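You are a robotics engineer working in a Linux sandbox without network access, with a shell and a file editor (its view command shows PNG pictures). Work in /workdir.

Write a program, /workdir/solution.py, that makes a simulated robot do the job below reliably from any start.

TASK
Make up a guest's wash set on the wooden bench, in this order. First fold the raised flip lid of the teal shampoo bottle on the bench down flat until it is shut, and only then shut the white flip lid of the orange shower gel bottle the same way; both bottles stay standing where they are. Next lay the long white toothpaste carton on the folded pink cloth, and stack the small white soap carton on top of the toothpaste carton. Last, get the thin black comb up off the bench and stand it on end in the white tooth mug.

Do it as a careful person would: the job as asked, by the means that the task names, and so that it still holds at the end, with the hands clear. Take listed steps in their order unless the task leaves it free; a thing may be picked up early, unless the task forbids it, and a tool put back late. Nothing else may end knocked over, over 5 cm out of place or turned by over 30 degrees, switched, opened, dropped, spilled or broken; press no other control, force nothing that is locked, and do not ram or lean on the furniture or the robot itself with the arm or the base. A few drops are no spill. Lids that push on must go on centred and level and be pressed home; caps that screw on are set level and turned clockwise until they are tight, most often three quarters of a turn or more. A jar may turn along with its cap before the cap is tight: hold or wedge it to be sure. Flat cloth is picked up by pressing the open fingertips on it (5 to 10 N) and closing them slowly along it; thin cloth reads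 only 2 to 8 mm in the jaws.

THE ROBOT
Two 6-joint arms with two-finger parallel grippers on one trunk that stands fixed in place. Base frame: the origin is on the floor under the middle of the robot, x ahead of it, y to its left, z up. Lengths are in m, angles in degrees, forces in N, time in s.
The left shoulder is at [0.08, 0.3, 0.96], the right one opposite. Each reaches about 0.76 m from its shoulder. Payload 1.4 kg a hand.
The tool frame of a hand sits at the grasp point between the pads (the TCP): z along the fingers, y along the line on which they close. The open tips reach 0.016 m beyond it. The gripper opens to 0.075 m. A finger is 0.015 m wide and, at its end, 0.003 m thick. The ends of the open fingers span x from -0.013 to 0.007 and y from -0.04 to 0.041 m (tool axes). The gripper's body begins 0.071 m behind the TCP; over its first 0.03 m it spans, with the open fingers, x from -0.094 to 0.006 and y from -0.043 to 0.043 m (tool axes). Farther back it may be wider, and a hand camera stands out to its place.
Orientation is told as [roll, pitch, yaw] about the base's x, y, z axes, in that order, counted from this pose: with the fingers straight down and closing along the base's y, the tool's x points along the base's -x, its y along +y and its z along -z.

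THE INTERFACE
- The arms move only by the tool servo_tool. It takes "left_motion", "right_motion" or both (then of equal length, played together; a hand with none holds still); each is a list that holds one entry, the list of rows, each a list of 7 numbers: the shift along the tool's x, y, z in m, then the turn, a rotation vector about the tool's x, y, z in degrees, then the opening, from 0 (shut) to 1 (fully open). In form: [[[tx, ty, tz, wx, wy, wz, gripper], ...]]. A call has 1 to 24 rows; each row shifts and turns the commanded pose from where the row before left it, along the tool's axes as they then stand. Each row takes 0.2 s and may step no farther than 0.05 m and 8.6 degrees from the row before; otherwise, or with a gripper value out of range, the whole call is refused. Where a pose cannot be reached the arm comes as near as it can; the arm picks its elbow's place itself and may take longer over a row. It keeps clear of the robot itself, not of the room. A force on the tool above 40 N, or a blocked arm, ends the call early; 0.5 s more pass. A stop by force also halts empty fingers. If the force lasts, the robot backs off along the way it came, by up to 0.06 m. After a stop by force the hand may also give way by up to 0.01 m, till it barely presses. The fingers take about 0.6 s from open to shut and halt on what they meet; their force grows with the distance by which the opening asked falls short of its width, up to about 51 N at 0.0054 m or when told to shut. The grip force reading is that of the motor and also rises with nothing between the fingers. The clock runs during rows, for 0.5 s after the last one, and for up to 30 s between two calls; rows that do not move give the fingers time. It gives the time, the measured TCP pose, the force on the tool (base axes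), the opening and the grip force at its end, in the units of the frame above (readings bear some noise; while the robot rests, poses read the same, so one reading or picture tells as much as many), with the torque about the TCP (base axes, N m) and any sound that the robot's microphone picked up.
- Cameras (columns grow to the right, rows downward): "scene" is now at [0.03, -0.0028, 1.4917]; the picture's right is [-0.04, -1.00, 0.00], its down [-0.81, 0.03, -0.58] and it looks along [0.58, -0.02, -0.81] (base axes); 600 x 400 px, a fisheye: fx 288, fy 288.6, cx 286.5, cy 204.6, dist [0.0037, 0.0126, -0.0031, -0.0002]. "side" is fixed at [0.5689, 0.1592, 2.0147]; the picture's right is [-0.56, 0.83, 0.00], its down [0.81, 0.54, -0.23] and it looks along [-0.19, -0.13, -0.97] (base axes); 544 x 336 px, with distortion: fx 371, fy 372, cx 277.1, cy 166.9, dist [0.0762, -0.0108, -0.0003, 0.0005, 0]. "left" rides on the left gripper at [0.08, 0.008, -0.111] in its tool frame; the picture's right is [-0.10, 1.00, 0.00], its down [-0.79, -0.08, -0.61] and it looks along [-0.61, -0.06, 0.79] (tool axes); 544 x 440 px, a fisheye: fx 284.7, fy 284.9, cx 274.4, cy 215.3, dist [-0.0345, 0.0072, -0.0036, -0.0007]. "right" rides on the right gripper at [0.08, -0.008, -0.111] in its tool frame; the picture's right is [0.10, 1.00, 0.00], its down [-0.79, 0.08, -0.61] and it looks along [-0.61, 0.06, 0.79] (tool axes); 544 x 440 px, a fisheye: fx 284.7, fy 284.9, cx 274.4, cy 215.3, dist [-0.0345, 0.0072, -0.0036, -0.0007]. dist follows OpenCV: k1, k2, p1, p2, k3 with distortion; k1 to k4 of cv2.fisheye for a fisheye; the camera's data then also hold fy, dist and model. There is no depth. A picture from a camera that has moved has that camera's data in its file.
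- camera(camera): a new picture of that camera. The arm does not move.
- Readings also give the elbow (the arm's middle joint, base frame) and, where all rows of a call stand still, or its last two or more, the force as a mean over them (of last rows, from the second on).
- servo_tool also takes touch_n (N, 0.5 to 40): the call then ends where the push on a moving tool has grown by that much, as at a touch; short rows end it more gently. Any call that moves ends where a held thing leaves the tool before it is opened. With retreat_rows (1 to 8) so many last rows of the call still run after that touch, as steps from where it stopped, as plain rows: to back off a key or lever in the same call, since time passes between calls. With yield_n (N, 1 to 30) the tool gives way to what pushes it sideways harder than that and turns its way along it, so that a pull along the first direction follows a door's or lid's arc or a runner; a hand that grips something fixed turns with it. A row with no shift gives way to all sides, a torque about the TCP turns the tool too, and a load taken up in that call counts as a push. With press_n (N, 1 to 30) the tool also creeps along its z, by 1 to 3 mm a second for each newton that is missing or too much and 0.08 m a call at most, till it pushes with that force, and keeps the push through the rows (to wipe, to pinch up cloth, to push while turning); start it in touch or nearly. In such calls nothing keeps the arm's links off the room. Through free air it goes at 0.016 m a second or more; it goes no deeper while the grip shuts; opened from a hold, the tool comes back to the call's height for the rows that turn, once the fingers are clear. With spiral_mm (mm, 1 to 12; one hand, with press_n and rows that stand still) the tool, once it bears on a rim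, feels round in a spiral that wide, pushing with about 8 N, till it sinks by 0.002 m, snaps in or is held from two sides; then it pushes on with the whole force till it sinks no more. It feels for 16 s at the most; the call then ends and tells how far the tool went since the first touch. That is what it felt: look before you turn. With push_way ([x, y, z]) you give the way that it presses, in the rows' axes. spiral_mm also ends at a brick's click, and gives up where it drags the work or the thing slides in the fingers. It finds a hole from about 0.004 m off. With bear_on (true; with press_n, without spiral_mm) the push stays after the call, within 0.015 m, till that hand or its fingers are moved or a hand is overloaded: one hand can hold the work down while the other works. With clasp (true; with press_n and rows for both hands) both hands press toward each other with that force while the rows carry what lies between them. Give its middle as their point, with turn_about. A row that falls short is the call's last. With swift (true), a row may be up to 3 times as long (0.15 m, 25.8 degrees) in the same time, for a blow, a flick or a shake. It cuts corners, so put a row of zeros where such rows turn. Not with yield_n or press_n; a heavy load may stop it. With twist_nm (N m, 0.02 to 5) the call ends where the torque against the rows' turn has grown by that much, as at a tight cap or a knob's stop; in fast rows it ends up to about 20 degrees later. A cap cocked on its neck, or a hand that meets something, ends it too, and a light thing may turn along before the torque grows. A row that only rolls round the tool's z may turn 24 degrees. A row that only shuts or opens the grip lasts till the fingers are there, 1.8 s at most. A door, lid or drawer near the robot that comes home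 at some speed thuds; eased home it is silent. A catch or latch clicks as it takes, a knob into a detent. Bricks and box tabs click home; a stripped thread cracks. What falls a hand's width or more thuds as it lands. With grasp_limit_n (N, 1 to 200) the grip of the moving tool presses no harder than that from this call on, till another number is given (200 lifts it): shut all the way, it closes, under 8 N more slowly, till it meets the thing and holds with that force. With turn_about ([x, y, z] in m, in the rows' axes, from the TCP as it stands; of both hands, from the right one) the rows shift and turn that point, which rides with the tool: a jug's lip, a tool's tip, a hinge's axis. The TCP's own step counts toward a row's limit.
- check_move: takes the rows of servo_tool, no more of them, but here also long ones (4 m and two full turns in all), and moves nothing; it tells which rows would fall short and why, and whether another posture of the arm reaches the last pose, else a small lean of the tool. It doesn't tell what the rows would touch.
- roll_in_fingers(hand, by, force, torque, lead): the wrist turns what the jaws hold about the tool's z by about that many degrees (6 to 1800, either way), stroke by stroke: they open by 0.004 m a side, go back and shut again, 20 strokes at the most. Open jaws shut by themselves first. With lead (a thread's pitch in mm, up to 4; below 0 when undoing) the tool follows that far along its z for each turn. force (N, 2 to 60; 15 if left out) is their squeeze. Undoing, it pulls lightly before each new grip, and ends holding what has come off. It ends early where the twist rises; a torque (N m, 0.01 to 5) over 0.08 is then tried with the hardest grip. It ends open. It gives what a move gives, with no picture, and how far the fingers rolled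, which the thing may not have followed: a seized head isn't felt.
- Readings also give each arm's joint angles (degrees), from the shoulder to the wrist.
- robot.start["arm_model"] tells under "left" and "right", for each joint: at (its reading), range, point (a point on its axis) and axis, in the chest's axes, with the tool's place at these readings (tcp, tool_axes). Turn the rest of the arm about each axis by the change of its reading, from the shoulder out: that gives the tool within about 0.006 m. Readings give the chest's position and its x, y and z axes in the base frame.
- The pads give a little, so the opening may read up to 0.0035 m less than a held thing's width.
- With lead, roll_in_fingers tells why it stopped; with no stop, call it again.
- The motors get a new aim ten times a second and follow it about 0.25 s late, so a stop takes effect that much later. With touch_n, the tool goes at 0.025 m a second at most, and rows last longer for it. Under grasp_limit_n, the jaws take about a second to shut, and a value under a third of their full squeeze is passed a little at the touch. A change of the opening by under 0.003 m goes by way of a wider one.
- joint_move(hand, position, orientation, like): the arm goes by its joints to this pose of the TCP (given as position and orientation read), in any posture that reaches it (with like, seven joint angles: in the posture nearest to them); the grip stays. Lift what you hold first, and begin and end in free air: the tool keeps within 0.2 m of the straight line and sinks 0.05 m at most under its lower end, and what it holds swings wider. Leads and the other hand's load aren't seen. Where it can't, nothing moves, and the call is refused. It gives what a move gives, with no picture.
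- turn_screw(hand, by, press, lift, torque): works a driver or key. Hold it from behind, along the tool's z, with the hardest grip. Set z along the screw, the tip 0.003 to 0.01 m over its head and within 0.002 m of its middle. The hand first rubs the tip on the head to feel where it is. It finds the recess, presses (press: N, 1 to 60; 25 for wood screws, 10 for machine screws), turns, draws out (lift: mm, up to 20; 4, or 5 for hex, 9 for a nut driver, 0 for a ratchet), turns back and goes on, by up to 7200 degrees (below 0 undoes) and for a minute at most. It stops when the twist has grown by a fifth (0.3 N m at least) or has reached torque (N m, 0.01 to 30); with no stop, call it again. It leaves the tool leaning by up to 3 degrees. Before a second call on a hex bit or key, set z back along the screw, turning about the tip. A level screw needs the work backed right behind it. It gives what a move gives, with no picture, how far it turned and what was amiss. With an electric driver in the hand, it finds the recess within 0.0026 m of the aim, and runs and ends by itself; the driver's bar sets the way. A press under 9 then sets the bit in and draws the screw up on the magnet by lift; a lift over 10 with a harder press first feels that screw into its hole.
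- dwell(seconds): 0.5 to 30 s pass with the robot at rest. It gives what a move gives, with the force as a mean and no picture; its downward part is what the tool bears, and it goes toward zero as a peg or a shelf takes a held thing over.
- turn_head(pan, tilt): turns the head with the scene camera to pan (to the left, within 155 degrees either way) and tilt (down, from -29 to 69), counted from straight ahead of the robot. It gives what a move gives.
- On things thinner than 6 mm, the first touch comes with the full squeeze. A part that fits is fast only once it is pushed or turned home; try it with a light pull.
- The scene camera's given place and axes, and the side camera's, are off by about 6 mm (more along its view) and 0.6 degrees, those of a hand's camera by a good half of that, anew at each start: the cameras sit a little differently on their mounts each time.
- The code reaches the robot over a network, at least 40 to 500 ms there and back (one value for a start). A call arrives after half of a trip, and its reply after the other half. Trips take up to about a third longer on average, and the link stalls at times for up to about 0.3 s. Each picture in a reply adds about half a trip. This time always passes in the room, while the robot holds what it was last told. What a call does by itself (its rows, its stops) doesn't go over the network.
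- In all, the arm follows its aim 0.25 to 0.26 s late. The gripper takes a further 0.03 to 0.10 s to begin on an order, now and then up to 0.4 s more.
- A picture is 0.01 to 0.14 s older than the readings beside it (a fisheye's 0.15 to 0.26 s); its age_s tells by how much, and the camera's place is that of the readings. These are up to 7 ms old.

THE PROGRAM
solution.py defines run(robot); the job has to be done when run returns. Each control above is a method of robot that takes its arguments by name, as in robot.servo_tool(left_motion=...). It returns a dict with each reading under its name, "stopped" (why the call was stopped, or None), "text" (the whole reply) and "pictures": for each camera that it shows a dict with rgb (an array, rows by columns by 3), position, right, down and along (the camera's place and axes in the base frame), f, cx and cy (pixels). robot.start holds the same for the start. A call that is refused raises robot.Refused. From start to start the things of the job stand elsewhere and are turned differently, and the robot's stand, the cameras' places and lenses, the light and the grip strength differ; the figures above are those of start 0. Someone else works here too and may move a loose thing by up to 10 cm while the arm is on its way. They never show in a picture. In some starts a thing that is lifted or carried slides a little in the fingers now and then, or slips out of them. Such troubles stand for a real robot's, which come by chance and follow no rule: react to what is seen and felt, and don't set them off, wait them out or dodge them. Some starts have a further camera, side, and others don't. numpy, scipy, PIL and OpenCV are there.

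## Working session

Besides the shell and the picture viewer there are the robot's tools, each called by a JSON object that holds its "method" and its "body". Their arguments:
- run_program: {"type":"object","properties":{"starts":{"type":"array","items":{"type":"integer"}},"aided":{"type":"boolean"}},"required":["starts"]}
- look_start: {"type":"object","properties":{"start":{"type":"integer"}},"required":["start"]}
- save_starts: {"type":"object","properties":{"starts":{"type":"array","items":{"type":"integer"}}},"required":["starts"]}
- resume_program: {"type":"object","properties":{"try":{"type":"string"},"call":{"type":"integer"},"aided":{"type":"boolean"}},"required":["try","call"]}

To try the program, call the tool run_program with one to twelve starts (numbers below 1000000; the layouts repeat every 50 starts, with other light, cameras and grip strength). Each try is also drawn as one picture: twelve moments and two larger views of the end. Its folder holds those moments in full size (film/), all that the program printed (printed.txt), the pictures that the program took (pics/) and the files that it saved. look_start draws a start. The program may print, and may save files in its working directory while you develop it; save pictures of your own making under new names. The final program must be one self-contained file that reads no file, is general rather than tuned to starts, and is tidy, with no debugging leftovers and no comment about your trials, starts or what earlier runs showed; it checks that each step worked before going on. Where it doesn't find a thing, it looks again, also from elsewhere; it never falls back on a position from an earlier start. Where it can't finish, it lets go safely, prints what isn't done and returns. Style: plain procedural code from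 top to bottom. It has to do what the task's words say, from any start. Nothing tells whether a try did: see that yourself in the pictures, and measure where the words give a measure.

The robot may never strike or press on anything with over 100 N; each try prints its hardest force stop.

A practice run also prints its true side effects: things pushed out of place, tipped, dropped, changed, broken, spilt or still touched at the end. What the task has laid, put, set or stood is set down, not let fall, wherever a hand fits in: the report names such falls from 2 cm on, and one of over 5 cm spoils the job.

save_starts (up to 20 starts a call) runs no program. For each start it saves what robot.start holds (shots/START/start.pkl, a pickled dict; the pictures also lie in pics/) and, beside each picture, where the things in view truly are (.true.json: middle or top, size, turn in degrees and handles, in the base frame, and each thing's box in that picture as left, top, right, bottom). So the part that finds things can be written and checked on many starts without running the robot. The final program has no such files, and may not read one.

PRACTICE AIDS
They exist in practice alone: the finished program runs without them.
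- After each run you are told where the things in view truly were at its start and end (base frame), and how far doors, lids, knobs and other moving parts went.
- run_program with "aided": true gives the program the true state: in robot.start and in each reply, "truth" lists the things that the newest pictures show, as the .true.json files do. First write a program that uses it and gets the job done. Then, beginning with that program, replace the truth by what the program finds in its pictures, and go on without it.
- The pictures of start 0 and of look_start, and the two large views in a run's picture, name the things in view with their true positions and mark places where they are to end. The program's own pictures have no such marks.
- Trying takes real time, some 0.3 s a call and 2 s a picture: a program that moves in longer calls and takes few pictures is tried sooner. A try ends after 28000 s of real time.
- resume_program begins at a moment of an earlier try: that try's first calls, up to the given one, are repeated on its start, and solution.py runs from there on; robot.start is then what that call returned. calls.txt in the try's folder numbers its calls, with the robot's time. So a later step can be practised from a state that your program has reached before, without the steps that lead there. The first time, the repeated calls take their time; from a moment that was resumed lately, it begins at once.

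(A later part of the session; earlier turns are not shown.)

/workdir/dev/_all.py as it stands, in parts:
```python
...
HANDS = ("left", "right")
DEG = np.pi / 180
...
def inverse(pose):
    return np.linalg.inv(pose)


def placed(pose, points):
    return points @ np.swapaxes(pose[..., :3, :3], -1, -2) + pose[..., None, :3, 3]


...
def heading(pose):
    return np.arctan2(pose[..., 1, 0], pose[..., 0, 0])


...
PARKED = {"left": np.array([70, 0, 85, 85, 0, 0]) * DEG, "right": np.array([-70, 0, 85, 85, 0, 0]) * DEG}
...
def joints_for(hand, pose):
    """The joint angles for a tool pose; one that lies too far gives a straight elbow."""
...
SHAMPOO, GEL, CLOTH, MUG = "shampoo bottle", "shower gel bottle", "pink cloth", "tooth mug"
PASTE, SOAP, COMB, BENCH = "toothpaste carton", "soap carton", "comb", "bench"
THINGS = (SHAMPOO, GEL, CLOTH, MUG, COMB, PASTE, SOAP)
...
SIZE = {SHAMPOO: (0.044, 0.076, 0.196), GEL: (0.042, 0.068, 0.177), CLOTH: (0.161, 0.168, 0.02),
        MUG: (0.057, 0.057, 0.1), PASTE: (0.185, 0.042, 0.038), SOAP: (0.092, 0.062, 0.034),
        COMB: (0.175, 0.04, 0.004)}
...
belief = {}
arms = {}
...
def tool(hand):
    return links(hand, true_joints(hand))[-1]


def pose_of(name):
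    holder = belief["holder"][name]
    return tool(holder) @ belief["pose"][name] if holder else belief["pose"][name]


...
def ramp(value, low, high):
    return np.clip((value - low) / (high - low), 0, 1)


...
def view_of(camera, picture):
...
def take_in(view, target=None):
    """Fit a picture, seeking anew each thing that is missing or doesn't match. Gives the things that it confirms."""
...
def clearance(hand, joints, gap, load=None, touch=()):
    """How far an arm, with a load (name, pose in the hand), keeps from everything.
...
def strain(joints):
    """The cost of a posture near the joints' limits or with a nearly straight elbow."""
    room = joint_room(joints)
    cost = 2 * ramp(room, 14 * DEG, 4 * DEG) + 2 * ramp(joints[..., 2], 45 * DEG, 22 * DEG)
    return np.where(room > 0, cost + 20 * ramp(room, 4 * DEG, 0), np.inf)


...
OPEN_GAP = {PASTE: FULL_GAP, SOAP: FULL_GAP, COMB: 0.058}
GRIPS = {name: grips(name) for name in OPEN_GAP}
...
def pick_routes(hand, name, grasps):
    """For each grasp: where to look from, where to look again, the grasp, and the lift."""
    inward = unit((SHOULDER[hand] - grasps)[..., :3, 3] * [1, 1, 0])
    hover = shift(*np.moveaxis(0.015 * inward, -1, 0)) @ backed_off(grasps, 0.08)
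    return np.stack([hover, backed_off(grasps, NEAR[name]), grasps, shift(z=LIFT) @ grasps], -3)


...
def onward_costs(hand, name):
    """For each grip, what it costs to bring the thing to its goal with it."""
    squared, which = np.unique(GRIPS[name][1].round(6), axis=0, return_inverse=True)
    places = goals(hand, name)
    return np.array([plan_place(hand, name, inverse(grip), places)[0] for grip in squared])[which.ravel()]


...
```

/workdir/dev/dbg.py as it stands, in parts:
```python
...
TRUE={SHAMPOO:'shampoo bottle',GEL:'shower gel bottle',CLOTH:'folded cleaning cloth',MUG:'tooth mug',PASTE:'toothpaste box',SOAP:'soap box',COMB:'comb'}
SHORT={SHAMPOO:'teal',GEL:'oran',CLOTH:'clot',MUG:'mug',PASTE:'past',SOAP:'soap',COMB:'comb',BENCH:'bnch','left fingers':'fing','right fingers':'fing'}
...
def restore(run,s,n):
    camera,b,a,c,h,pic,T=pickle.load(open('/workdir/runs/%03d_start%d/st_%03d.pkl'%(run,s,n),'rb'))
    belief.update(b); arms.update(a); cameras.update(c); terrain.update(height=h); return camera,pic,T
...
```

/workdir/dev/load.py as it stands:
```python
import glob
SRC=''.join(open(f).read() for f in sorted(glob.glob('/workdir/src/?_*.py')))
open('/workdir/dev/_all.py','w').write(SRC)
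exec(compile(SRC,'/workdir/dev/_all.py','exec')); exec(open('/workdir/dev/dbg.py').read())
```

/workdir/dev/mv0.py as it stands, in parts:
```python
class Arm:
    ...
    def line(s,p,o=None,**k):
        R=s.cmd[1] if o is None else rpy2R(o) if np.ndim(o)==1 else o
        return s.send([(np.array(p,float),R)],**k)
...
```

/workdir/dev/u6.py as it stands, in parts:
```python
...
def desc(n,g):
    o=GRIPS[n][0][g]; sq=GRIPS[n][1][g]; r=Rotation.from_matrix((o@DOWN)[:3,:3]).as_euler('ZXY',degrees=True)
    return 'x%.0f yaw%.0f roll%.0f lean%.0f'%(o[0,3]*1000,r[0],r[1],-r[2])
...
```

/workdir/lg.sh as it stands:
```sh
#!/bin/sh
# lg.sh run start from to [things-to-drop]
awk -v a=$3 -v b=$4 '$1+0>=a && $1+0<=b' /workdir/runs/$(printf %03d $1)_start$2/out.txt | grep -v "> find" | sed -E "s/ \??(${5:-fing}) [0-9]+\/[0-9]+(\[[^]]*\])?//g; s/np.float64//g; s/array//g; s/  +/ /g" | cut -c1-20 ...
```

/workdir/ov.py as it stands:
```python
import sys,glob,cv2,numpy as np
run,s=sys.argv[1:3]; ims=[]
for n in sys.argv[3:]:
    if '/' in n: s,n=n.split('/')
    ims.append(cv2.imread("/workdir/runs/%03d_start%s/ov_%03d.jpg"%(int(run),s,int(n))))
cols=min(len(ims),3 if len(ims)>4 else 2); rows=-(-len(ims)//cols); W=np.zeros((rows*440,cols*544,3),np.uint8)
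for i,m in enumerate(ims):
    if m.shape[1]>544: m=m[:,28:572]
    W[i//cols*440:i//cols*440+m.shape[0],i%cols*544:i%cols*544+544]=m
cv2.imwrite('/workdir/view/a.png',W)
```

View /workdir/view/a.png

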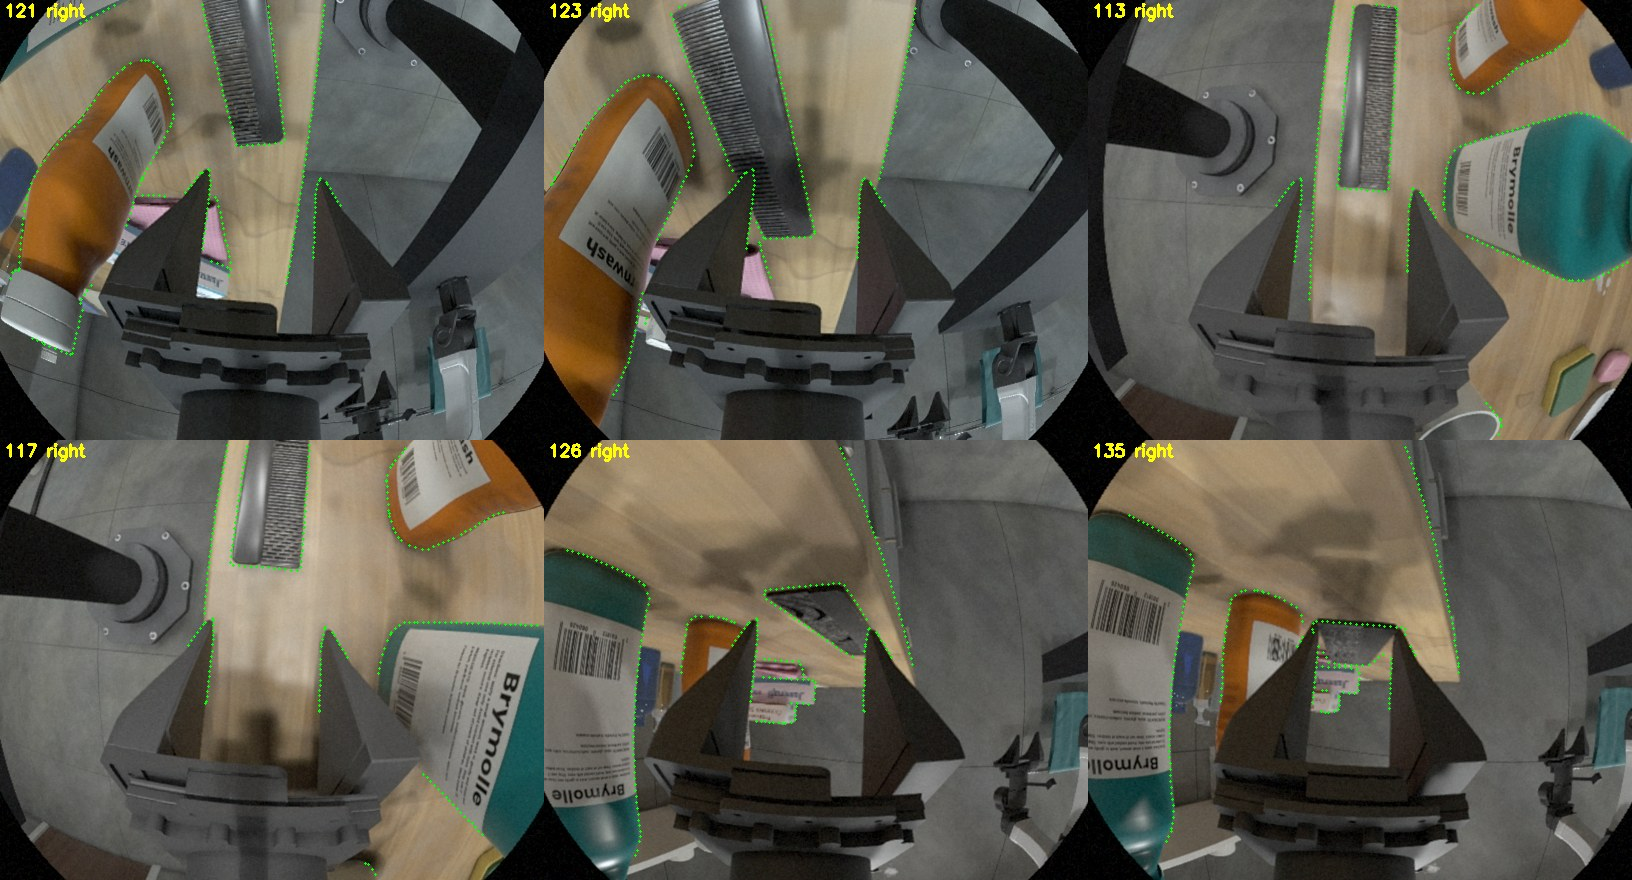

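```bash
cd /workdir && export OPENBLAS_NUM_THREADS=1; cat > dev/p2.py <<'E'
exec(open('/workdir/dev/u6.py').read().split("if __name__")[0])
def table(n,top=8):
    on={h:onward_costs(h,n) for h in HANDS}
    for h in HANDS:
        O,S,C=GRIPS[n]; rt=pick_routes(h,n,pose_of(n)@O); J=joints_for(h,rt); st=strain(J).max(-1); ok=np.where(np.isfinite(st))[0]
        cl=np.array([clearance(h,J[g],OPEN_GAP[n],None,(n,BENCH)).min() for g in ok])
        tot=C[ok]+st[ok]+4*ramp(cl,.018,.004)**2+20*ramp(cl,.004,0)
        for key,t in(('free',tot),('onward',tot+on[h][ok])):
            print(h,key)
            for i in np.argsort(t)[:top]:
                if np.isfinite(t[i]): g=ok[i]; print('   ',desc(n,g),'c%.1f strain%.1f clear%.0f onward %.1f'%(C[g],st[g],cl[i]*1000,on[h][g]),(J[g,2]/DEG).round())
if __name__=='__main__':
    run,s,k=map(int,sys.argv[1:4]); cam,pic,T=restore(run,s,k); take_in(view_of(cam,pic),COMB)
    for h in HANDS: arms[h]['joints']=PARKED[h].copy()
    print(pose_of(COMB)[:2,3],heading(pose_of(COMB))/DEG); table(COMB,5)
E
python dev/p2.py 20 35 117; python dev/p2.py 20 31 123
```

```text
{'toothpaste carton': 2980, 'soap carton': 348, 'comb': 536} [18, 30, 23, 6, 92, 20, 9, 18, 42, 18, 42]
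[ 0.52 -0.  ] -90.59116372525688
left free
    x-60 yaw180 roll0 lean-25 c0.0 strain0.6 clear31 onward inf [ -16.   50.   52.   70.   24. -107.]
    x-60 yaw180 roll0 lean-32 c0.2 strain0.4 clear17 onward inf [ -14.   50.   57.   65.   31. -106.]
    x-68 yaw180 roll0 lean-25 c0.6 strain0.4 clear31 onward inf [ -15.   50.   53.   70.   24. -106.]
    x-68 yaw180 roll0 lean-32 c0.8 strain0.2 clear17 onward inf [ -13.   50.   57.   65.   31. -105.]
    x-60 yaw-0 roll0 lean35 c0.4 strain0.6 clear30 onward inf [-22.  51.  45.  70.  32.  65.]
left onward
right free
    x50 yaw168 roll0 lean35 c3.0 strain0.0 clear12 onward inf [ 23.  45.  56.  57. -28. -49.]
    x60 yaw168 roll0 lean35 c2.3 strain0.0 clear7 onward inf [ 22.  45.  57.  57. -28. -50.]
    x50 yaw180 roll0 lean35 c1.1 strain0.5 clear6 onward inf [ 22.  51.  46.  69. -32. -63.]
    x76 yaw168 roll0 lean25 c2.6 strain0.4 clear8 onward inf [ 23.  49.  46.  69. -20. -52.]
    x60 yaw156 roll0 lean44 c6.6 strain0.0 clear17 onward 17.4 [ 21.  36.  76.  33. -29. -35.]
right onward
    x68 yaw156 roll0 lean44 c7.1 strain0.0 clear18 onward 16.4 [ 20.  36.  76.  34. -30. -36.]
    x60 yaw156 roll0 lean44 c6.6 strain0.0 clear17 onward 17.4 [ 21.  36.  76.  33. -29. -35.]
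    x60 yaw-0 roll0 lean-25 c0.0 strain0.7 clear-30 onward 0.0 [ 16.  49.  55.  69. -24. 108.]
    x60 yaw-0 roll0 lean-32 c0.2 strain0.6 clear-29 onward 0.0 [ 14.  49.  59.  64. -31. 107.]
    x68 yaw-0 roll0 lean-25 c0.6 strain0.5 clear-29 onward 0.0 [ 15.  49.  55.  69. -24. 107.]
{'toothpaste carton': 2980, 'soap carton': 348, 'comb': 536} [18, 30, 23, 6, 92, 20, 9, 18, 42, 18, 42]
[ 0.46 -0.  ] -81.6392771500397
left free
    x-60 yaw-0 roll0 lean35 c0.4 strain0.0 clear9 onward inf [-26.  32.  79.  48.  28.  50.]
    x-76 yaw-0 roll0 lean25 c1.1 strain0.0 clear10 onward inf [-27.  34.  72.  59.  20.  52.]
    x-60 yaw12 roll0 lean35 c2.3 strain0.0 clear18 onward inf [-27.  29.  84.  40.  23.  37.]
    x-50 yaw-0 roll0 lean44 c1.9 strain0.0 clear11 onward inf [-24.  30.  85.  37.  36.  48.]
    x-68 yaw12 roll0 lean25 c2.1 strain0.0 clear12 onward inf [-29.  33.  74.  53.  16.  38.]
left onward
right free
    x-60 yaw168 roll0 lean25 c7.1 strain1.1 clear11 onward inf [ 40.  53.  40.  69. -18. -43.]
    x-68 yaw168 roll0 lean25 c7.6 strain1.8 clear14 onward inf [ 41.  54.  37.  70. -18. -43.]
    x-76 yaw168 roll0 lean25 c8.1 strain2.8 clear15 onward inf [ 42.  56.  35.  71. -17. -42.]
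    x-76 yaw156 roll0 lean25 c10.2 strain1.0 clear20 onward inf [ 42.  53.  40.  65. -13. -30.]
    x-76 yaw168 roll0 lean35 c10.7 strain0.0 clear12 onward inf [ 39.  47.  53.  54. -25. -41.]
right onward
    x60 yaw-0 roll0 lean-15 c0.1 strain0.0 clear-47 onward 0.6 [ 20.  42.  63.  72. -15. 102.]
    x50 yaw-0 roll0 lean-15 c0.8 strain0.0 clear-39 onward 0.5 [ 21.  43.  62.  72. -15. 103.]
    x68 yaw-0 roll0 lean-15 c0.7 strain0.0 clear-47 onward 0.8 [ 19.  42.  63.  72. -15. 101.]
    x60 yaw-0 roll0 lean-5 c0.7 strain0.9 clear-19 onward 0.3 [ 23.  44.  57.  78.  -5. 105.]
    x76 yaw-0 roll0 lean-15 c1.2 strain0.0 clear-47 onward 0.6 [ 18.  42.  64.  72. -15. 100.]
```

```bash
cd /workdir && export OPENBLAS_NUM_THREADS=1; cat > dev/tr.py <<'E'
import pickle,glob,sys
N={'comb':'comb','mug':'tooth mug','soap':'soap box','past':'toothpaste box','clot':'folded cleaning cloth'}
for n in sys.argv[3:]:
    last=None; print('\n'+n,end=': ')
    for f in sorted(glob.glob('/workdir/runs/%03d_start%s/st_*.pkl'%(int(sys.argv[1]),sys.argv[2]))):
        T=pickle.load(open(f,'rb'))[-1]
        if N[n] in T:
            t=T[N[n]]; c=(t['centre'],t.get('yaw'),t.get('tilt'))
            if c!=last: print(f[-7:-4],*c,end=' | ')
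            last=c
print()
E
python dev/tr.py 20 36 comb mug; ./lg.sh 20 36 0 22 'teal|oran|fing|clot|past|soap' | grep look | cut -c1-150;  ./lg.sh 20 36 132 178 'teal|oran|fing|clot|past|soap' | cut -c1-150
```

```text
comb: 006 [0.391, -0.188, 0.852] 100.0 0 | 147 [0.39, -0.187, 0.878] 100.0 4 | 150 [0.548, -0.187, 1.063] -44.0 90 | 151 [0.548, -0.186, 1.063] -46.0 90 | 153 [0.565, -0.173, 1.06] 37.0 92 | 165 [0.647, -0.076, 0.852] 47.0 180 | 
mug: 006 [0.553, -0.183, 0.9] 24.0 0 | 165 [0.546, -0.186, 0.881] -35.0 87 | 
 6 look s f14 comb 35/37[-2 -3 -0 -0d] MISSING mug
 8 look l f2 comb 37/37[0 -3 -0 -1d] MISSING mug
 10 look l f1 MISSING mug
 12 look l f1 comb 35/35[1 -4 -0 -0d] MISSING mug
 15 look r f1 comb 70/73[-0 -2 -0 -0d] MISSING mug
 17 look r f4 mug 23/24[4 1 0] comb 58/58[0 -2 -0 0d] 
 19 look r f1 mug 39/50[5 2 0] comb 43/43[1 -1 -0 0d] 
 21 look s f2 ?mug 6/14[4 2 0] comb 35/37[1 -1 -0 0d] 
133 look r f3 mug 12/17[-0 1 1] comb 65/68[-1 0 -1 0d] 
133 = free_path ('r', 1, ([-70., 0., 85., 85., 0., 0.]))
134 > pick_up comb
134 = plan_transfer 0.1 right x60 yaw-0 roll0 lean-25 False
135 = set_fingers r 0.058 -> 0.0577
135 = free_path ('r', 1, ([-13., 23., 79., 88., -23., 65.]))
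137 look r f3 mug 39/43[1 2 1] comb 63/74[1 0 -1 0d] 
139 = settle (([-0.5, -0.8, -0.3]), (0.2))
140 look r f1 mug 28/35[1 2 1] comb 87/91[1 1 -1 0d] 
141 = settle (([-0.7, 0.3, -0.4]), (0.2))
143 = bear_down (True, ([ 0.2, -0.9, -0.6]))
144 = set_fingers r 0.000 -> 0.0392
146 = settle (([-0.2, 0.7, 0.7]), (0.3))
147 look r f3 mug 21/29[1 2 1] comb 60/69[1 1 -0 1d] 
147 > set_down right comb
147 = free_path ('r', 2, ([ 2., 19., 52., 58., -41., -28.]))
150 look s f9 ?mug 8/10[1 2 1] ?comb 9/17[2 1 -1] 
151 look r f9 comb 28/31[-11 -12 4] 
151 = free_path ('r', 1, ([ 3., 20., 52., 55., -40., -27.]))
153 look s f9 ?mug 8/10[1 1 1] ?comb 0/10[-10 -10 4] 
154 look r f9 comb 31/33[-19 -20 2] 
157 = settle (([1.3, 1.8, 1.9]), (0.4))
161 = bear_down (True, ([-2.8, -0.2, 4.6]))
162 = set_fingers r 0.075 -> 0.0750
163 = free_path ('r', 1, ([-70., 0., 85., 85., 0., 0.]))
165 look s f3 ?mug 0/4[8 4 20] MISSING comb
165 = free_path ('r', 1, ([-70., 0., 85., 85., 0., 0.]))
166 = comb_in_mug False
166 = free_path ('r', 1, ([ 4., -6., 86., 62., -12., -9.]))
168 look r f4 ?mug 4/36[8 4 20] MISSING mug comb
168 = free_path ('r', 1, ([-70., 0., 85., 85., 0., 0.]))
169 = comb_in_mug False
169 = free_path ('r', 1, ([-11., 17., 58., 85., -34., -52.]))
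171 look r f5 ?mug 10/36[8 5 20] MISSING mug comb
171 = free_path ('r', 1, ([-70., 0., 85., 85., 0., 0.]))
172 = comb_in_mug False
172 # -> False cpu 33
172 # g
172 > clear_hands
172 # -> None cpu 0
172 # stand_comb comb
173 look s f4 ?mug 0/4[8 5 20] MISSING mug comb
173 = comb_in_mug False
173 = free_path ('r', 1, ([ 4., -6., 86., 62., -12., -9.]))
175 look r f3 ?mug 6/37[8 5 20] MISSING mug comb
175 = free_path ('r', 1, ([-70., 0., 85., 85., 0., 0.]))
176 = comb_in_mug False
176 = free_path ('r', 1, ([-11., 17., 58., 85., -34., -52.]))
178 look r f5 ?mug 10/36[8 5 20] MISSING mug comb
178 = free_path ('r', 1, ([-70., 0., 85., 85., 0., 0.]))
```

```bash
cd /workdir && python ov.py 20 36 147 150 151 153 154 165
```

```text
(no output)
```

View /workdir/view/a.png

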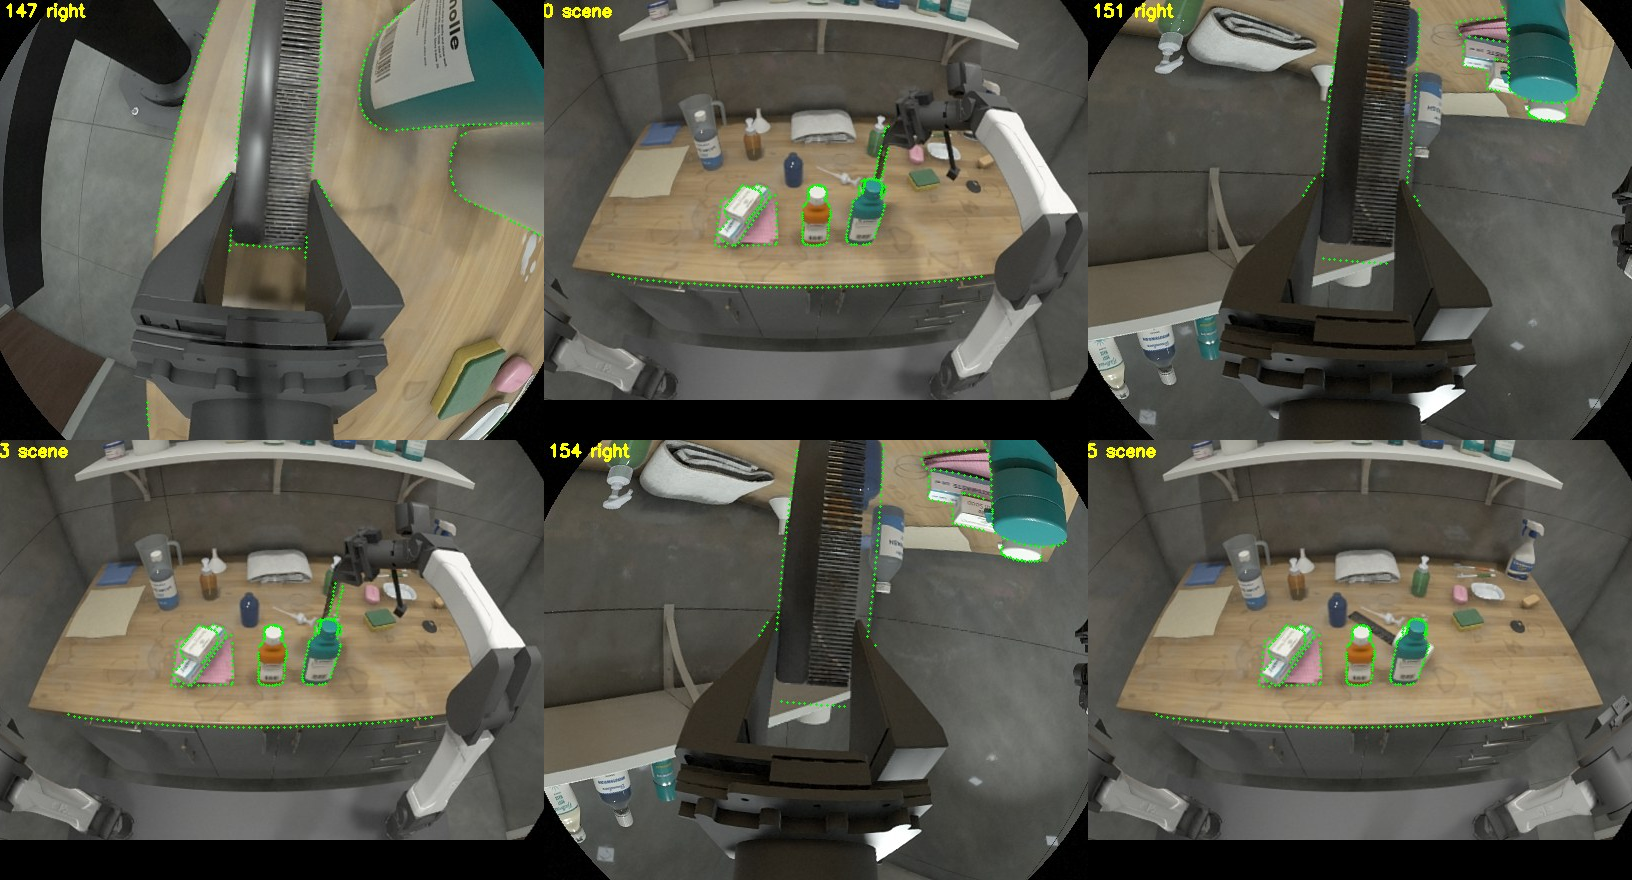

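```bash
cd /workdir && export OPENBLAS_NUM_THREADS=1; cat > dev/h1.py <<'E'
exec(open('/workdir/dev/load.py').read())
import re
first=True
for d in sorted(glob.glob('/workdir/runs/0[12]*_start*')):
    run,s=map(int,re.findall(r'\d+',d.split('/')[-1]))
    if run<17 or run==19 or (len(sys.argv)>1 and run<int(sys.argv[1])): continue
    cur=None; line=''
    for f in sorted(glob.glob(d+'/st_*.pkl')):
        k=int(f[-7:-4]); cam,pic,T=restore(run,s,k); held=[(n,h) for n,h in belief['holder'].items() if h and n in THINGS]
        if not held: cur=None; continue
        n,h=held[0]
        if TRUE[n] not in T: continue
        t=T[TRUE[n]]
        if first: print(t); first=False
        c=placed(inverse(tool(h)),np.array([t['centre']]))[0]*1000
        if cur!=n: line+='\n%d/%d %s:'%(run,s,SHORT[n]); cur=n; c0=c; line+=' %d(%.0f %.0f %.0f)'%(k,*c)
        elif cam!='scene': line+=' %d[%.0f %.0f %.0f]'%(k,*(c-c0))
    print(line,end='')
E
python dev/h1.py | awk '{print substr($0,1,150)}' | grep -v "^$" | head -120
```

```text
{'name': 'toothpaste box', 'centre': [0.682, 0.403, 0.893], 'size': [0.185, 0.042, 0.038], 'yaw': 123.0, 'tilt': 13, 'foot_top_z': [0.869, 0.917]}
17/12 past: 61(-4 -2 39) 64[-1 6 2]
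17/12 soap: 101(-3 3 21)
17/12 soap: 120(-5 2 15) 123[-2 5 3]
17/12 comb: 154(76 3 54) 158[-13 -1 8]
17/2 past: 64(-6 -2 19) 67[3 5 1]
17/2 soap: 105(6 6 9) 108[-4 -3 4]
17/2 comb: 134(43 5 46) 138[-2 -2 3]
17/24 past: 62(-17 -0 52) 65[-0 0 2]
17/24 soap: 87(-7 -2 22)
17/24 soap: 106(-2 -0 10) 109[-1 -0 2]
17/24 comb: 141(54 -2 32) 145[1 1 -1]
17/3 past: 63(-2 10 20) 66[6 -6 -6]
17/3 soap: 99(11 -4 6) 102[1 9 1]
17/3 comb: 130(47 -5 48) 134[-1 10 -7]
17/5 past: 59(-1 -22 13) 62[-5 12 2]
17/5 soap: 85(10 -13 3) 89[-21 0 10]
17/5 comb: 126(64 -1 49) 130[-5 -4 2]
17/9 past: 69(-15 -3 30) 72[-1 -6 3]
17/9 soap: 99(4 -11 5) 102[8 6 -7]
17/9 comb: 131(53 -14 54) 135[17 12 -15]
18/1 past: 62(-24 -7 36) 65[-1 -4 2]
18/1 soap: 93(-20 -1 33) 97[6 -13 -4] 101[5 -5 -3]
18/1 soap: 125(-8 -6 29)
18/1 soap: 147(-5 -9 29) 150[-0 -2 1]
18/1 comb: 190(56 -0 31) 194[8 -2 -1]
18/11 past: 59(-25 4 40) 62[0 2 1]
18/11 soap: 89(-13 6 27) 93[-2 3 7]
18/11 comb: 121(-43 5 47) 124[-2 -2 -1]
18/11 comb: 150(59 -7 20) 154[6 14 5]
18/15 past: 60(-30 0 39) 63[1 5 -3]
18/15 soap: 91(-15 3 30) 95[-2 4 5]
18/15 comb: 119(72 5 51) 123[-6 -2 3]
18/16 past: 65(-3 -17 14) 68[-4 15 5]
18/16 soap: 99(1 17 14) 102[-12 -22 8]
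18/16 comb: 134(72 -2 8) 138[-13 -10 -3]
18/17 past: 60(-5 8 10) 63[0 1 2]
18/17 soap: 86(13 -7 1) 90[-0 16 2]
18/17 comb: 113(-47 7 38) 117[4 -17 -8]
18/20 past: 71(4 -6 19) 74[-0 2 2]
18/20 soap: 100(-2 -2 8) 103[8 -2 0]
18/20 comb: 129(-71 -2 -5) 133[-0 3 4] 143[-1 -0 3]
18/20 comb: 211(-63 -1 0) 215[1 2 1] 225[-2 -0 -0]
18/20 comb: 253(-64 -3 -1) 257[4 4 4] 267[-0 1 1]
18/21 past: 64(-4 -6 7) 67[11 -4 -1]
18/21 soap: 95(1 -7 10) 98[6 -2 -3]
18/21 comb: 124(-52 10 43) 129[-10 -21 -11]
18/6 past: 58(11 -3 0) 61[-1 -1 0]
18/6 soap: 89(1 -7 8) 93[11 1 -0]
18/6 comb: 126(49 7 30) 130[-0 -14 -8] 138[-0 -14 -7] 146[-0 -14 -7] 153[-1 -14 -8] 159[1 -14 -7] 164[0 -14 -8]
18/7 past: 65(14 2 2) 69[-1 -10 2]
18/7 soap: 95(11 -9 32) 98[6 -0 -6]
18/7 comb: 121(48 -11 48) 125[8 4 -7]
18/8 past: 58(-10 -7 20) 61[-1 5 0]
18/8 soap: 89(4 7 6)
18/8 soap: 108(7 5 15) 111[-3 -5 0]
18/8 comb: 139(52 5 53) 143[7 -7 6]
20/15 past: 61(-29 4 41) 64[3 2 -4]
20/15 soap: 90(-14 2 23) 94[-3 5 5]
20/15 comb: 117(72 5 54) 121[-7 -0 3]
20/20 past: 62(0 -6 15) 65[-2 2 3]
20/20 soap: 93(1 -1 9) 97[7 -3 -2]
20/20 comb: 125(77 3 38) 129[1 -9 1] 132[-0 -8 -1]
20/22 past: 54(-7 18 25) 58[25 -6 -19]
20/22 soap: 87(9 0 4) 90[8 6 8]
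20/22 comb: 115(59 -6 43)
20/25 past: 63(12 -1 4) 66[-0 4 1]
20/25 soap: 93(10 -5 7) 96[3 7 -2]
20/25 comb: 138(61 1 47) 142[-10 1 6]
20/26 past: 65(-21 8 37) 68[4 -4 -4]
20/26 soap: 93(-12 -4 25) 97[4 13 -1]
20/26 comb: 126(68 3 33) 130[-11 5 8]
20/31 past: 67(8 1 6) 71[-4 -9 3]
20/31 soap: 100(2 -5 12) 103[3 -4 -3]
20/31 comb: 140(70 5 -15)
20/35 past: 64(-20 -0 35) 67[0 0 2]
20/35 soap: 94(-10 -2 29) 97[-1 1 0]
20/35 comb: 135(-49 1 71) 140[-1 -0 0]
20/35 comb: 180(-38 2 51) 183[0 0 -0]
20/35 comb: 213(-40 -2 64) 218[1 -0 -2] 223[-5 -0 -3] 226[-3 3 1]
20/35 comb: 248(-47 3 54) 251[-2 -3 -2]
20/35 comb: 276(50 1 41) 280[-3 -1 1]
20/36 past: 63(1 -2 7)
20/36 past: 84(3 -1 7) 87[-0 -1 1]
20/36 soap: 111(-10 0 12) 114[1 -4 3]
20/36 comb: 147(47 -2 42) 151[1 3 -2] 154[2 2 -0]
20/4 past: 77(-0 0 12) 80[0 -3 1]
20/4 soap: 103(0 -4 13) 106[6 6 2]
20/4 comb: 135(51 -3 40) 139[-1 4 -2]
20/6 past: 58(8 -0 1) 61[-1 -2 0]
20/6 soap: 88(5 -6 6) 92[4 1 -4]
20/6 comb: 119(59 -10 58) 123[5 10 -4]
```

```bash
cd /workdir && export OPENBLAS_NUM_THREADS=1; cat > dev/h1.py <<'E'
exec(open('/workdir/dev/load.py').read())
import re
def ecen(n,T): return (placed(pose_of(n),np.array([[0,0,SIZE[n][2]/2]]))[0]-T[TRUE[n]]['centre'])*1000
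for d in sorted(glob.glob('/workdir/runs/0[12]*_start*')):
    run,s=map(int,re.findall(r'\d+',d.split('/')[-1]))
    if run<17 or run==19 or (len(sys.argv)>1 and run<int(sys.argv[1])): continue
    cur=None; line='%d/%d'%(run,s); TT={}; fs=sorted(glob.glob(d+'/st_*.pkl'))
    for f in fs:
        k=int(f[-7:-4]); cam,pic,T=restore(run,s,k); TT.update(T); held=[(n,h) for n,h in belief['holder'].items() if h and n in THINGS]
        if not held: cur=None; continue
        n,h=held[0]; base={COMB:MUG,PASTE:CLOTH,SOAP:PASTE}[n]
        if TRUE[n] not in T: continue
        e=ecen(n,T)-ecen(base,TT); R=tool(h)[:3,:3]
        if cur!=n: line+='\n  %s:'%SHORT[n]; cur=n
        line+=' %d%s[%.0f %.0f %.0f]'%(k,cam[0],*e)
    print(line.replace('\n','') if 1 else line)
E
python dev/h1.py | cut -c1-330
```

```text
17/12  past: 61l[-6 2 17] 63s[-1 1 6] 64l[-1 0 5]  soap: 101l[-1 2 2]  soap: 120l[1 -1 -3] 122s[-1 -2 -1] 123l[-1 -2 -0]  comb: 154r[3 -5 2] 157s[-2 -5 -0] 158r[1 -1 0]
17/2  past: 64l[7 -0 5] 66s[4 -4 2] 67l[4 -2 3]  soap: 105l[-0 -0 2] 107s[0 -2 -0] 108l[0 -3 -0]  comb: 134r[-1 0 2] 137s[1 -5 -1] 138r[1 -3 -1]
17/24  past: 62l[-11 -1 19] 64s[0 -5 8] 65l[0 -1 7]  soap: 87l[1 0 1]  soap: 106l[0 -1 -3] 108s[-1 3 -1] 109l[-1 0 0]  comb: 141r[-1 2 2] 144s[-4 3 2] 145r[-4 2 1]
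17/3  past: 63l[2 1 7] 65s[-0 -4 2] 66l[0 0 3]  soap: 99l[-1 2 4] 101s[-1 -1 1] 102l[-1 -1 0]  comb: 130r[2 -1 0] 133s[1 2 -0] 134r[-0 0 -1]
17/5  past: 59l[-9 3 5] 61s[-3 -4 -3] 62l[-2 -1 -0]  soap: 85l[-1 -7 -3] 88s[1 -0 -6] 89l[1 1 -4]  comb: 126l[-3 1 2] 129s[-3 -6 3] 130l[-2 -2 2]
17/9  past: 69l[1 2 4] 71s[1 -4 5] 72l[2 -1 5]  soap: 99l[0 -3 -3] 101s[0 -3 -0] 102l[0 -3 -0]  comb: 131r[-5 1 3] 134s[-0 3 2] 135r[-2 1 1]
18/1  past: 62l[-4 -4 2] 64s[-3 -4 4] 65l[-2 -0 4]  soap: 93l[-3 -2 -3] 96s[-2 2 2] 97l[-2 4 2] 100s[-4 -4 3] 101l[-3 -4 3]  soap: 125l[1 -5 4]  soap: 147l[5 -4 6] 149s[-2 3 -0] 150l[-2 1 0]  comb: 190r[-6 -7 0] 193s[-3 -4 2] 194r[0 -2 0]
18/11  past: 59l[-3 -2 4] 61s[-6 -5 -1] 62l[-5 -2 1]  soap: 89l[-1 2 -1] 92s[-9 -2 3] 93l[-8 -4 5]  comb: 121l[2 2 -1] 123s[3 0 -3] 124l[3 -0 -2]  comb: 150l[1 0 -1] 153s[-5 -0 3] 154l[-3 1 3]
18/15  past: 60l[-3 -1 -2] 62s[-2 -6 6] 63l[-3 -1 4]  soap: 91l[-0 5 -0] 94s[-3 -3 2] 95l[-3 -3 1]  comb: 119r[-1 -5 1] 122s[0 -1 -0] 123r[1 -0 -1]
18/16  past: 65l[-12 -1 4] 67s[-9 -8 -1] 68l[-8 -4 2]  soap: 99l[-2 -2 0] 101s[-0 -1 -2] 102l[-0 -1 -2]  comb: 134r[-7 -4 -1] 137s[1 -1 -2] 138r[1 -2 -5]
18/17  past: 60l[0 5 -1] 62s[3 4 5] 63l[2 4 4]  soap: 86l[-1 1 -0] 89s[3 3 2] 90l[3 1 2]  comb: 113r[5 1 -1] 116s[-3 -1 -1] 117r[-3 -0 0]
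18/20  past: 71l[4 1 11] 73s[3 -4 3] 74l[4 -2 4]  soap: 100l[1 1 -4] 102s[-1 -4 3] 103l[-1 -2 2]  comb: 129r[1 -1 -1] 132s[-0 -5 -12] 133r[2 -2 -11] 142s[10 -12 -2] 143r[2 -12 -1]  comb: 211r[-0 -0 2] 214s[0 -0 -3] 215r[4 0 -3] 224s[11 -7 -7] 225r[0 -5 -4]  comb: 253r[-3 -1 -1] 256s[-2 1 -6] 257r[1 0 -4] 266s[12 -7 -6] 267r[3 -7
18/21  past: 64l[-8 -1 -2] 66s[-4 -3 3] 67l[-3 -1 4]  soap: 95l[-1 -4 -0] 97s[2 -3 -2] 98l[2 -4 -2]  comb: 124r[-5 -2 1] 128s[0 1 2] 129r[-0 -1 4]
18/6  past: 58l[0 1 1] 60s[-1 -3 -0] 61l[-0 -1 1]  soap: 89l[1 1 -3] 92s[-1 2 6] 93l[-1 1 5]  comb: 126l[-103 -260 2] 129s[-103 -253 2] 130l[-104 -257 2] 137s[-104 -256 2] 138l[-104 -257 2] 145s[-104 -256 3] 146l[-104 -257 3] 152s[-104 -257 2] 153l[-104 -257 3] 158s[-105 -258 4] 159l[-105 -257 5] 163s[-105 -257 5] 164l[-104 -257
18/7  past: 65l[-3 1 5] 68s[4 -6 1] 69l[4 -4 1]  soap: 95l[2 -2 24] 97s[-1 2 0] 98l[-1 1 -0]  comb: 121r[-1 -4 1] 124s[1 -3 -1] 125r[1 -2 -1]
18/8  past: 58l[0 0 5] 60s[0 -5 2] 61l[1 -2 2]  soap: 89l[-1 -3 -2]  soap: 108l[2 -4 5] 110s[1 -3 -2] 111l[1 -3 -2]  comb: 139r[-6 -7 3] 142s[-3 -3 5] 143r[-2 -1 5]
20/15  past: 61l[-2 -2 1] 63s[-2 -6 5] 64l[-2 -1 3]  soap: 90l[-1 1 -4] 93s[-2 -3 2] 94l[-2 -3 2]  comb: 117r[0 -5 3] 120s[1 -1 0] 121r[1 -1 -0]
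20/20  past: 62l[6 0 6] 64s[3 -3 3] 65l[3 -1 3]  soap: 93l[1 -3 -1] 96s[-0 -4 3] 97l[-0 -4 3]  comb: 125l[0 4 2] 128s[1 -10 11] 129l[-2 2 9] 131s[-1 1 8] 132l[-1 1 9]
20/22  past: 54l[14 -21 13] 57s[9 -20 0] 58l[-6 -5 6]  soap: 87l[5 -1 -1] 89s[0 -3 3] 90l[5 -5 13]  comb: 115r[6 2 -1]
20/25  past: 63l[11 1 3] 65s[9 -2 1] 66l[9 -1 1]  soap: 93l[0 4 3] 95s[2 0 -0] 96l[2 -1 -1]  comb: 138r[5 2 2] 141s[-0 -1 -2] 142r[0 1 -1]
20/26  past: 65l[1 0 4] 67s[-1 -6 3] 68l[-1 -2 2]  soap: 93l[-0 3 -2] 96s[-3 -1 2] 97l[-3 -2 1]  comb: 126r[-2 -5 -2] 129s[-2 -6 -3] 130r[-0 -1 -2]
20/31  past: 67l[3 -2 3] 70s[5 -3 0] 71l[6 -1 1]  soap: 100l[0 -1 2] 102s[3 -1 -1] 103l[3 -1 -2]  comb: 140r[-2 -5 -0]
20/35  past: 64l[-3 2 4] 66s[-5 -3 5] 67l[-4 -1 5]  soap: 94l[-0 -1 2] 96s[-3 1 0] 97l[-3 0 0]  comb: 135r[-9 -12 2] 139s[-15 1 4] 140r[-15 2 4]  comb: 180l[-2 2 5] 182s[-2 1 2] 183l[-2 1 2]  comb: 213r[-6 4 4] 217s[-2 -3 -3] 218r[-1 -1 -3] 222s[3 6 9] 223r[2 7 2] 225s[5 1 -1] 226r[4 2 -3]  comb: 248r[1 -1 1] 250s[-3 -1 -2] 251r
20/36  past: 63l[-2 -3 0]  past: 84l[-0 -1 1] 86s[0 -3 -0] 87l[1 -2 1]  soap: 111l[0 2 -1] 113s[3 1 2] 114l[2 1 2]  comb: 147r[1 -2 3] 150s[1 0 -2] 151r[1 -2 -1] 153s[-11 -12 3] 154r[-10 -12 4]
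20/4  past: 77l[2 0 4] 79s[3 2 3] 80l[3 3 3]  soap: 103l[-0 1 1] 105s[1 -2 7] 106l[0 -3 6]  comb: 135r[0 -2 0] 138s[-2 -1 -2] 139r[-2 -0 -1]
20/6  past: 58l[-0 -2 -1] 60s[0 -4 0] 61l[1 -2 1]  soap: 88l[1 -2 -2] 91s[1 2 -2] 92l[1 1 -2]  comb: 119r[-0 -8 3] 122s[1 0 9] 123r[-2 -2 8]
```

```bash
cd /workdir && export OPENBLAS_NUM_THREADS=1; ./lg.sh 20 4 136 160 'teal|oran|fing|clot|past|soap' | cut -c1-150;  ./lg.sh 20 4 280 296 'teal|oran|fing|clot|past|soap' | grep look| cut -c1-150; cat dev/v4.py; ls runs/020_start4/ov_1[456]*
```

```text
138 look s f2 ?mug 6/6[2 -1 0] comb 14/16[0 -1 -1] 
139 look r f9 comb 12/18[0 -2 1] 
142 = settle (([ 1.6, -1.2, -0.9]), (0.2))
147 = bear_down (True, ([ 2.8, -0.8, 2.2]))
148 = set_fingers r 0.075 -> 0.0749
149 = free_path ('r', 1, ([-70., 0., 85., 85., 0., 0.]))
151 look s f4 ?mug 2/3[2 -1 0] MISSING comb
151 = comb_in_mug False
151 = free_path ('r', 1, ([ -8., 0., 81., 62., -11., -9.]))
153 look r f5 mug 19/28[2 -1 0] MISSING comb
153 = free_path ('r', 1, ([-70., 0., 85., 85., 0., 0.]))
154 = comb_in_mug False
154 = free_path ('r', 1, ([-23., 23., 50., 87., -34., -51.]))
156 look r f4 mug 31/36[2 -1 0] MISSING comb
156 = free_path ('r', 1, ([-70., 0., 85., 85., 0., 0.]))
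157 = comb_in_mug False
157 # -> False cpu 21
157 # g
157 > clear_hands
157 # -> None cpu 0
157 # stand_comb comb
158 look s f4 ?mug 2/3[2 -1 0] MISSING comb
158 = comb_in_mug False
158 = free_path ('r', 1, ([ -8., 0., 81., 62., -11., -9.]))
160 look r f5 mug 17/27[2 -1 0] MISSING comb
160 = free_path ('r', 1, ([-70., 0., 85., 85., 0., 0.]))
281 look s f4 ?mug 6/6[1 -1 0] comb 15/16[148 892 -88] 
283 look r f5 mug 19/28[1 -1 0] MISSING comb
286 look r f4 mug 31/36[1 -1 0] MISSING comb
288 look s f4 ?mug 5/6[1 -1 0] comb 15/16[148 892 -88] 
290 look r f3 mug 29/38[1 -1 0] comb 15/17[147 890 -86] 
292 look s f1 ?mug 6/6[1 -1 0] comb 15/16[146 890 -86] 
294 look r f3 mug 30/38[1 -1 0] comb 15/15[146 890 -86] 
296 look s f1 ?mug 5/6[1 -1 0] comb 15/16[146 889 -86] 
exec(open('/workdir/dev/load.py').read())
R={True:[],False:[]}
for f in sorted(glob.glob('runs/01[0178]_start*/st_*.pkl')):
    run,s,n=int(f[5:8]),int(f.split('start')[1].split('/')[0]),int(f[-7:-4]); cam,pic,T=restore(run,s,n)
    if MUG not in belief['pose'] or BENCH not in belief['pose'] or 'tooth mug' not in T or T['tooth mug']['tilt']>5 or belief['holder'].get(COMB) or (run,s)==(18,6) or n>175 and s==15: continue
    if length(err(MUG,T)[:2])>25: continue
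    c=T.get('comb'); inm=bool(c and c['tilt']>60)
    if not inm and (n%3 or c is None and n>120): continue
    v=view_of(cam,pic); fit(v); R[inm].append((round(float(comb_in_mug(v)),2),cam[0],run,s,n))
for c in "srl":
    p=sorted(r for r in R[True] if r[1]==c); q=sorted(r for r in R[False] if r[1]==c)[::-1]; print(c,len(p),[(r[0],)+r[3:] for r in p[:24]]); print("  neg",len(q),[(r[0],)+r[2:] for r in q[:9]])
runs/020_start4/ov_151.jpg
runs/020_start4/ov_153.jpg
runs/020_start4/ov_156.jpg
runs/020_start4/ov_158.jpg
runs/020_start4/ov_160.jpg
runs/020_start4/ov_163.jpg
runs/020_start4/ov_165.jpg
runs/020_start4/ov_167.jpg
```

```bash
cd /workdir && python ov.py 20 4 151 153 156 281 290 139
```

```text
(no output)
```

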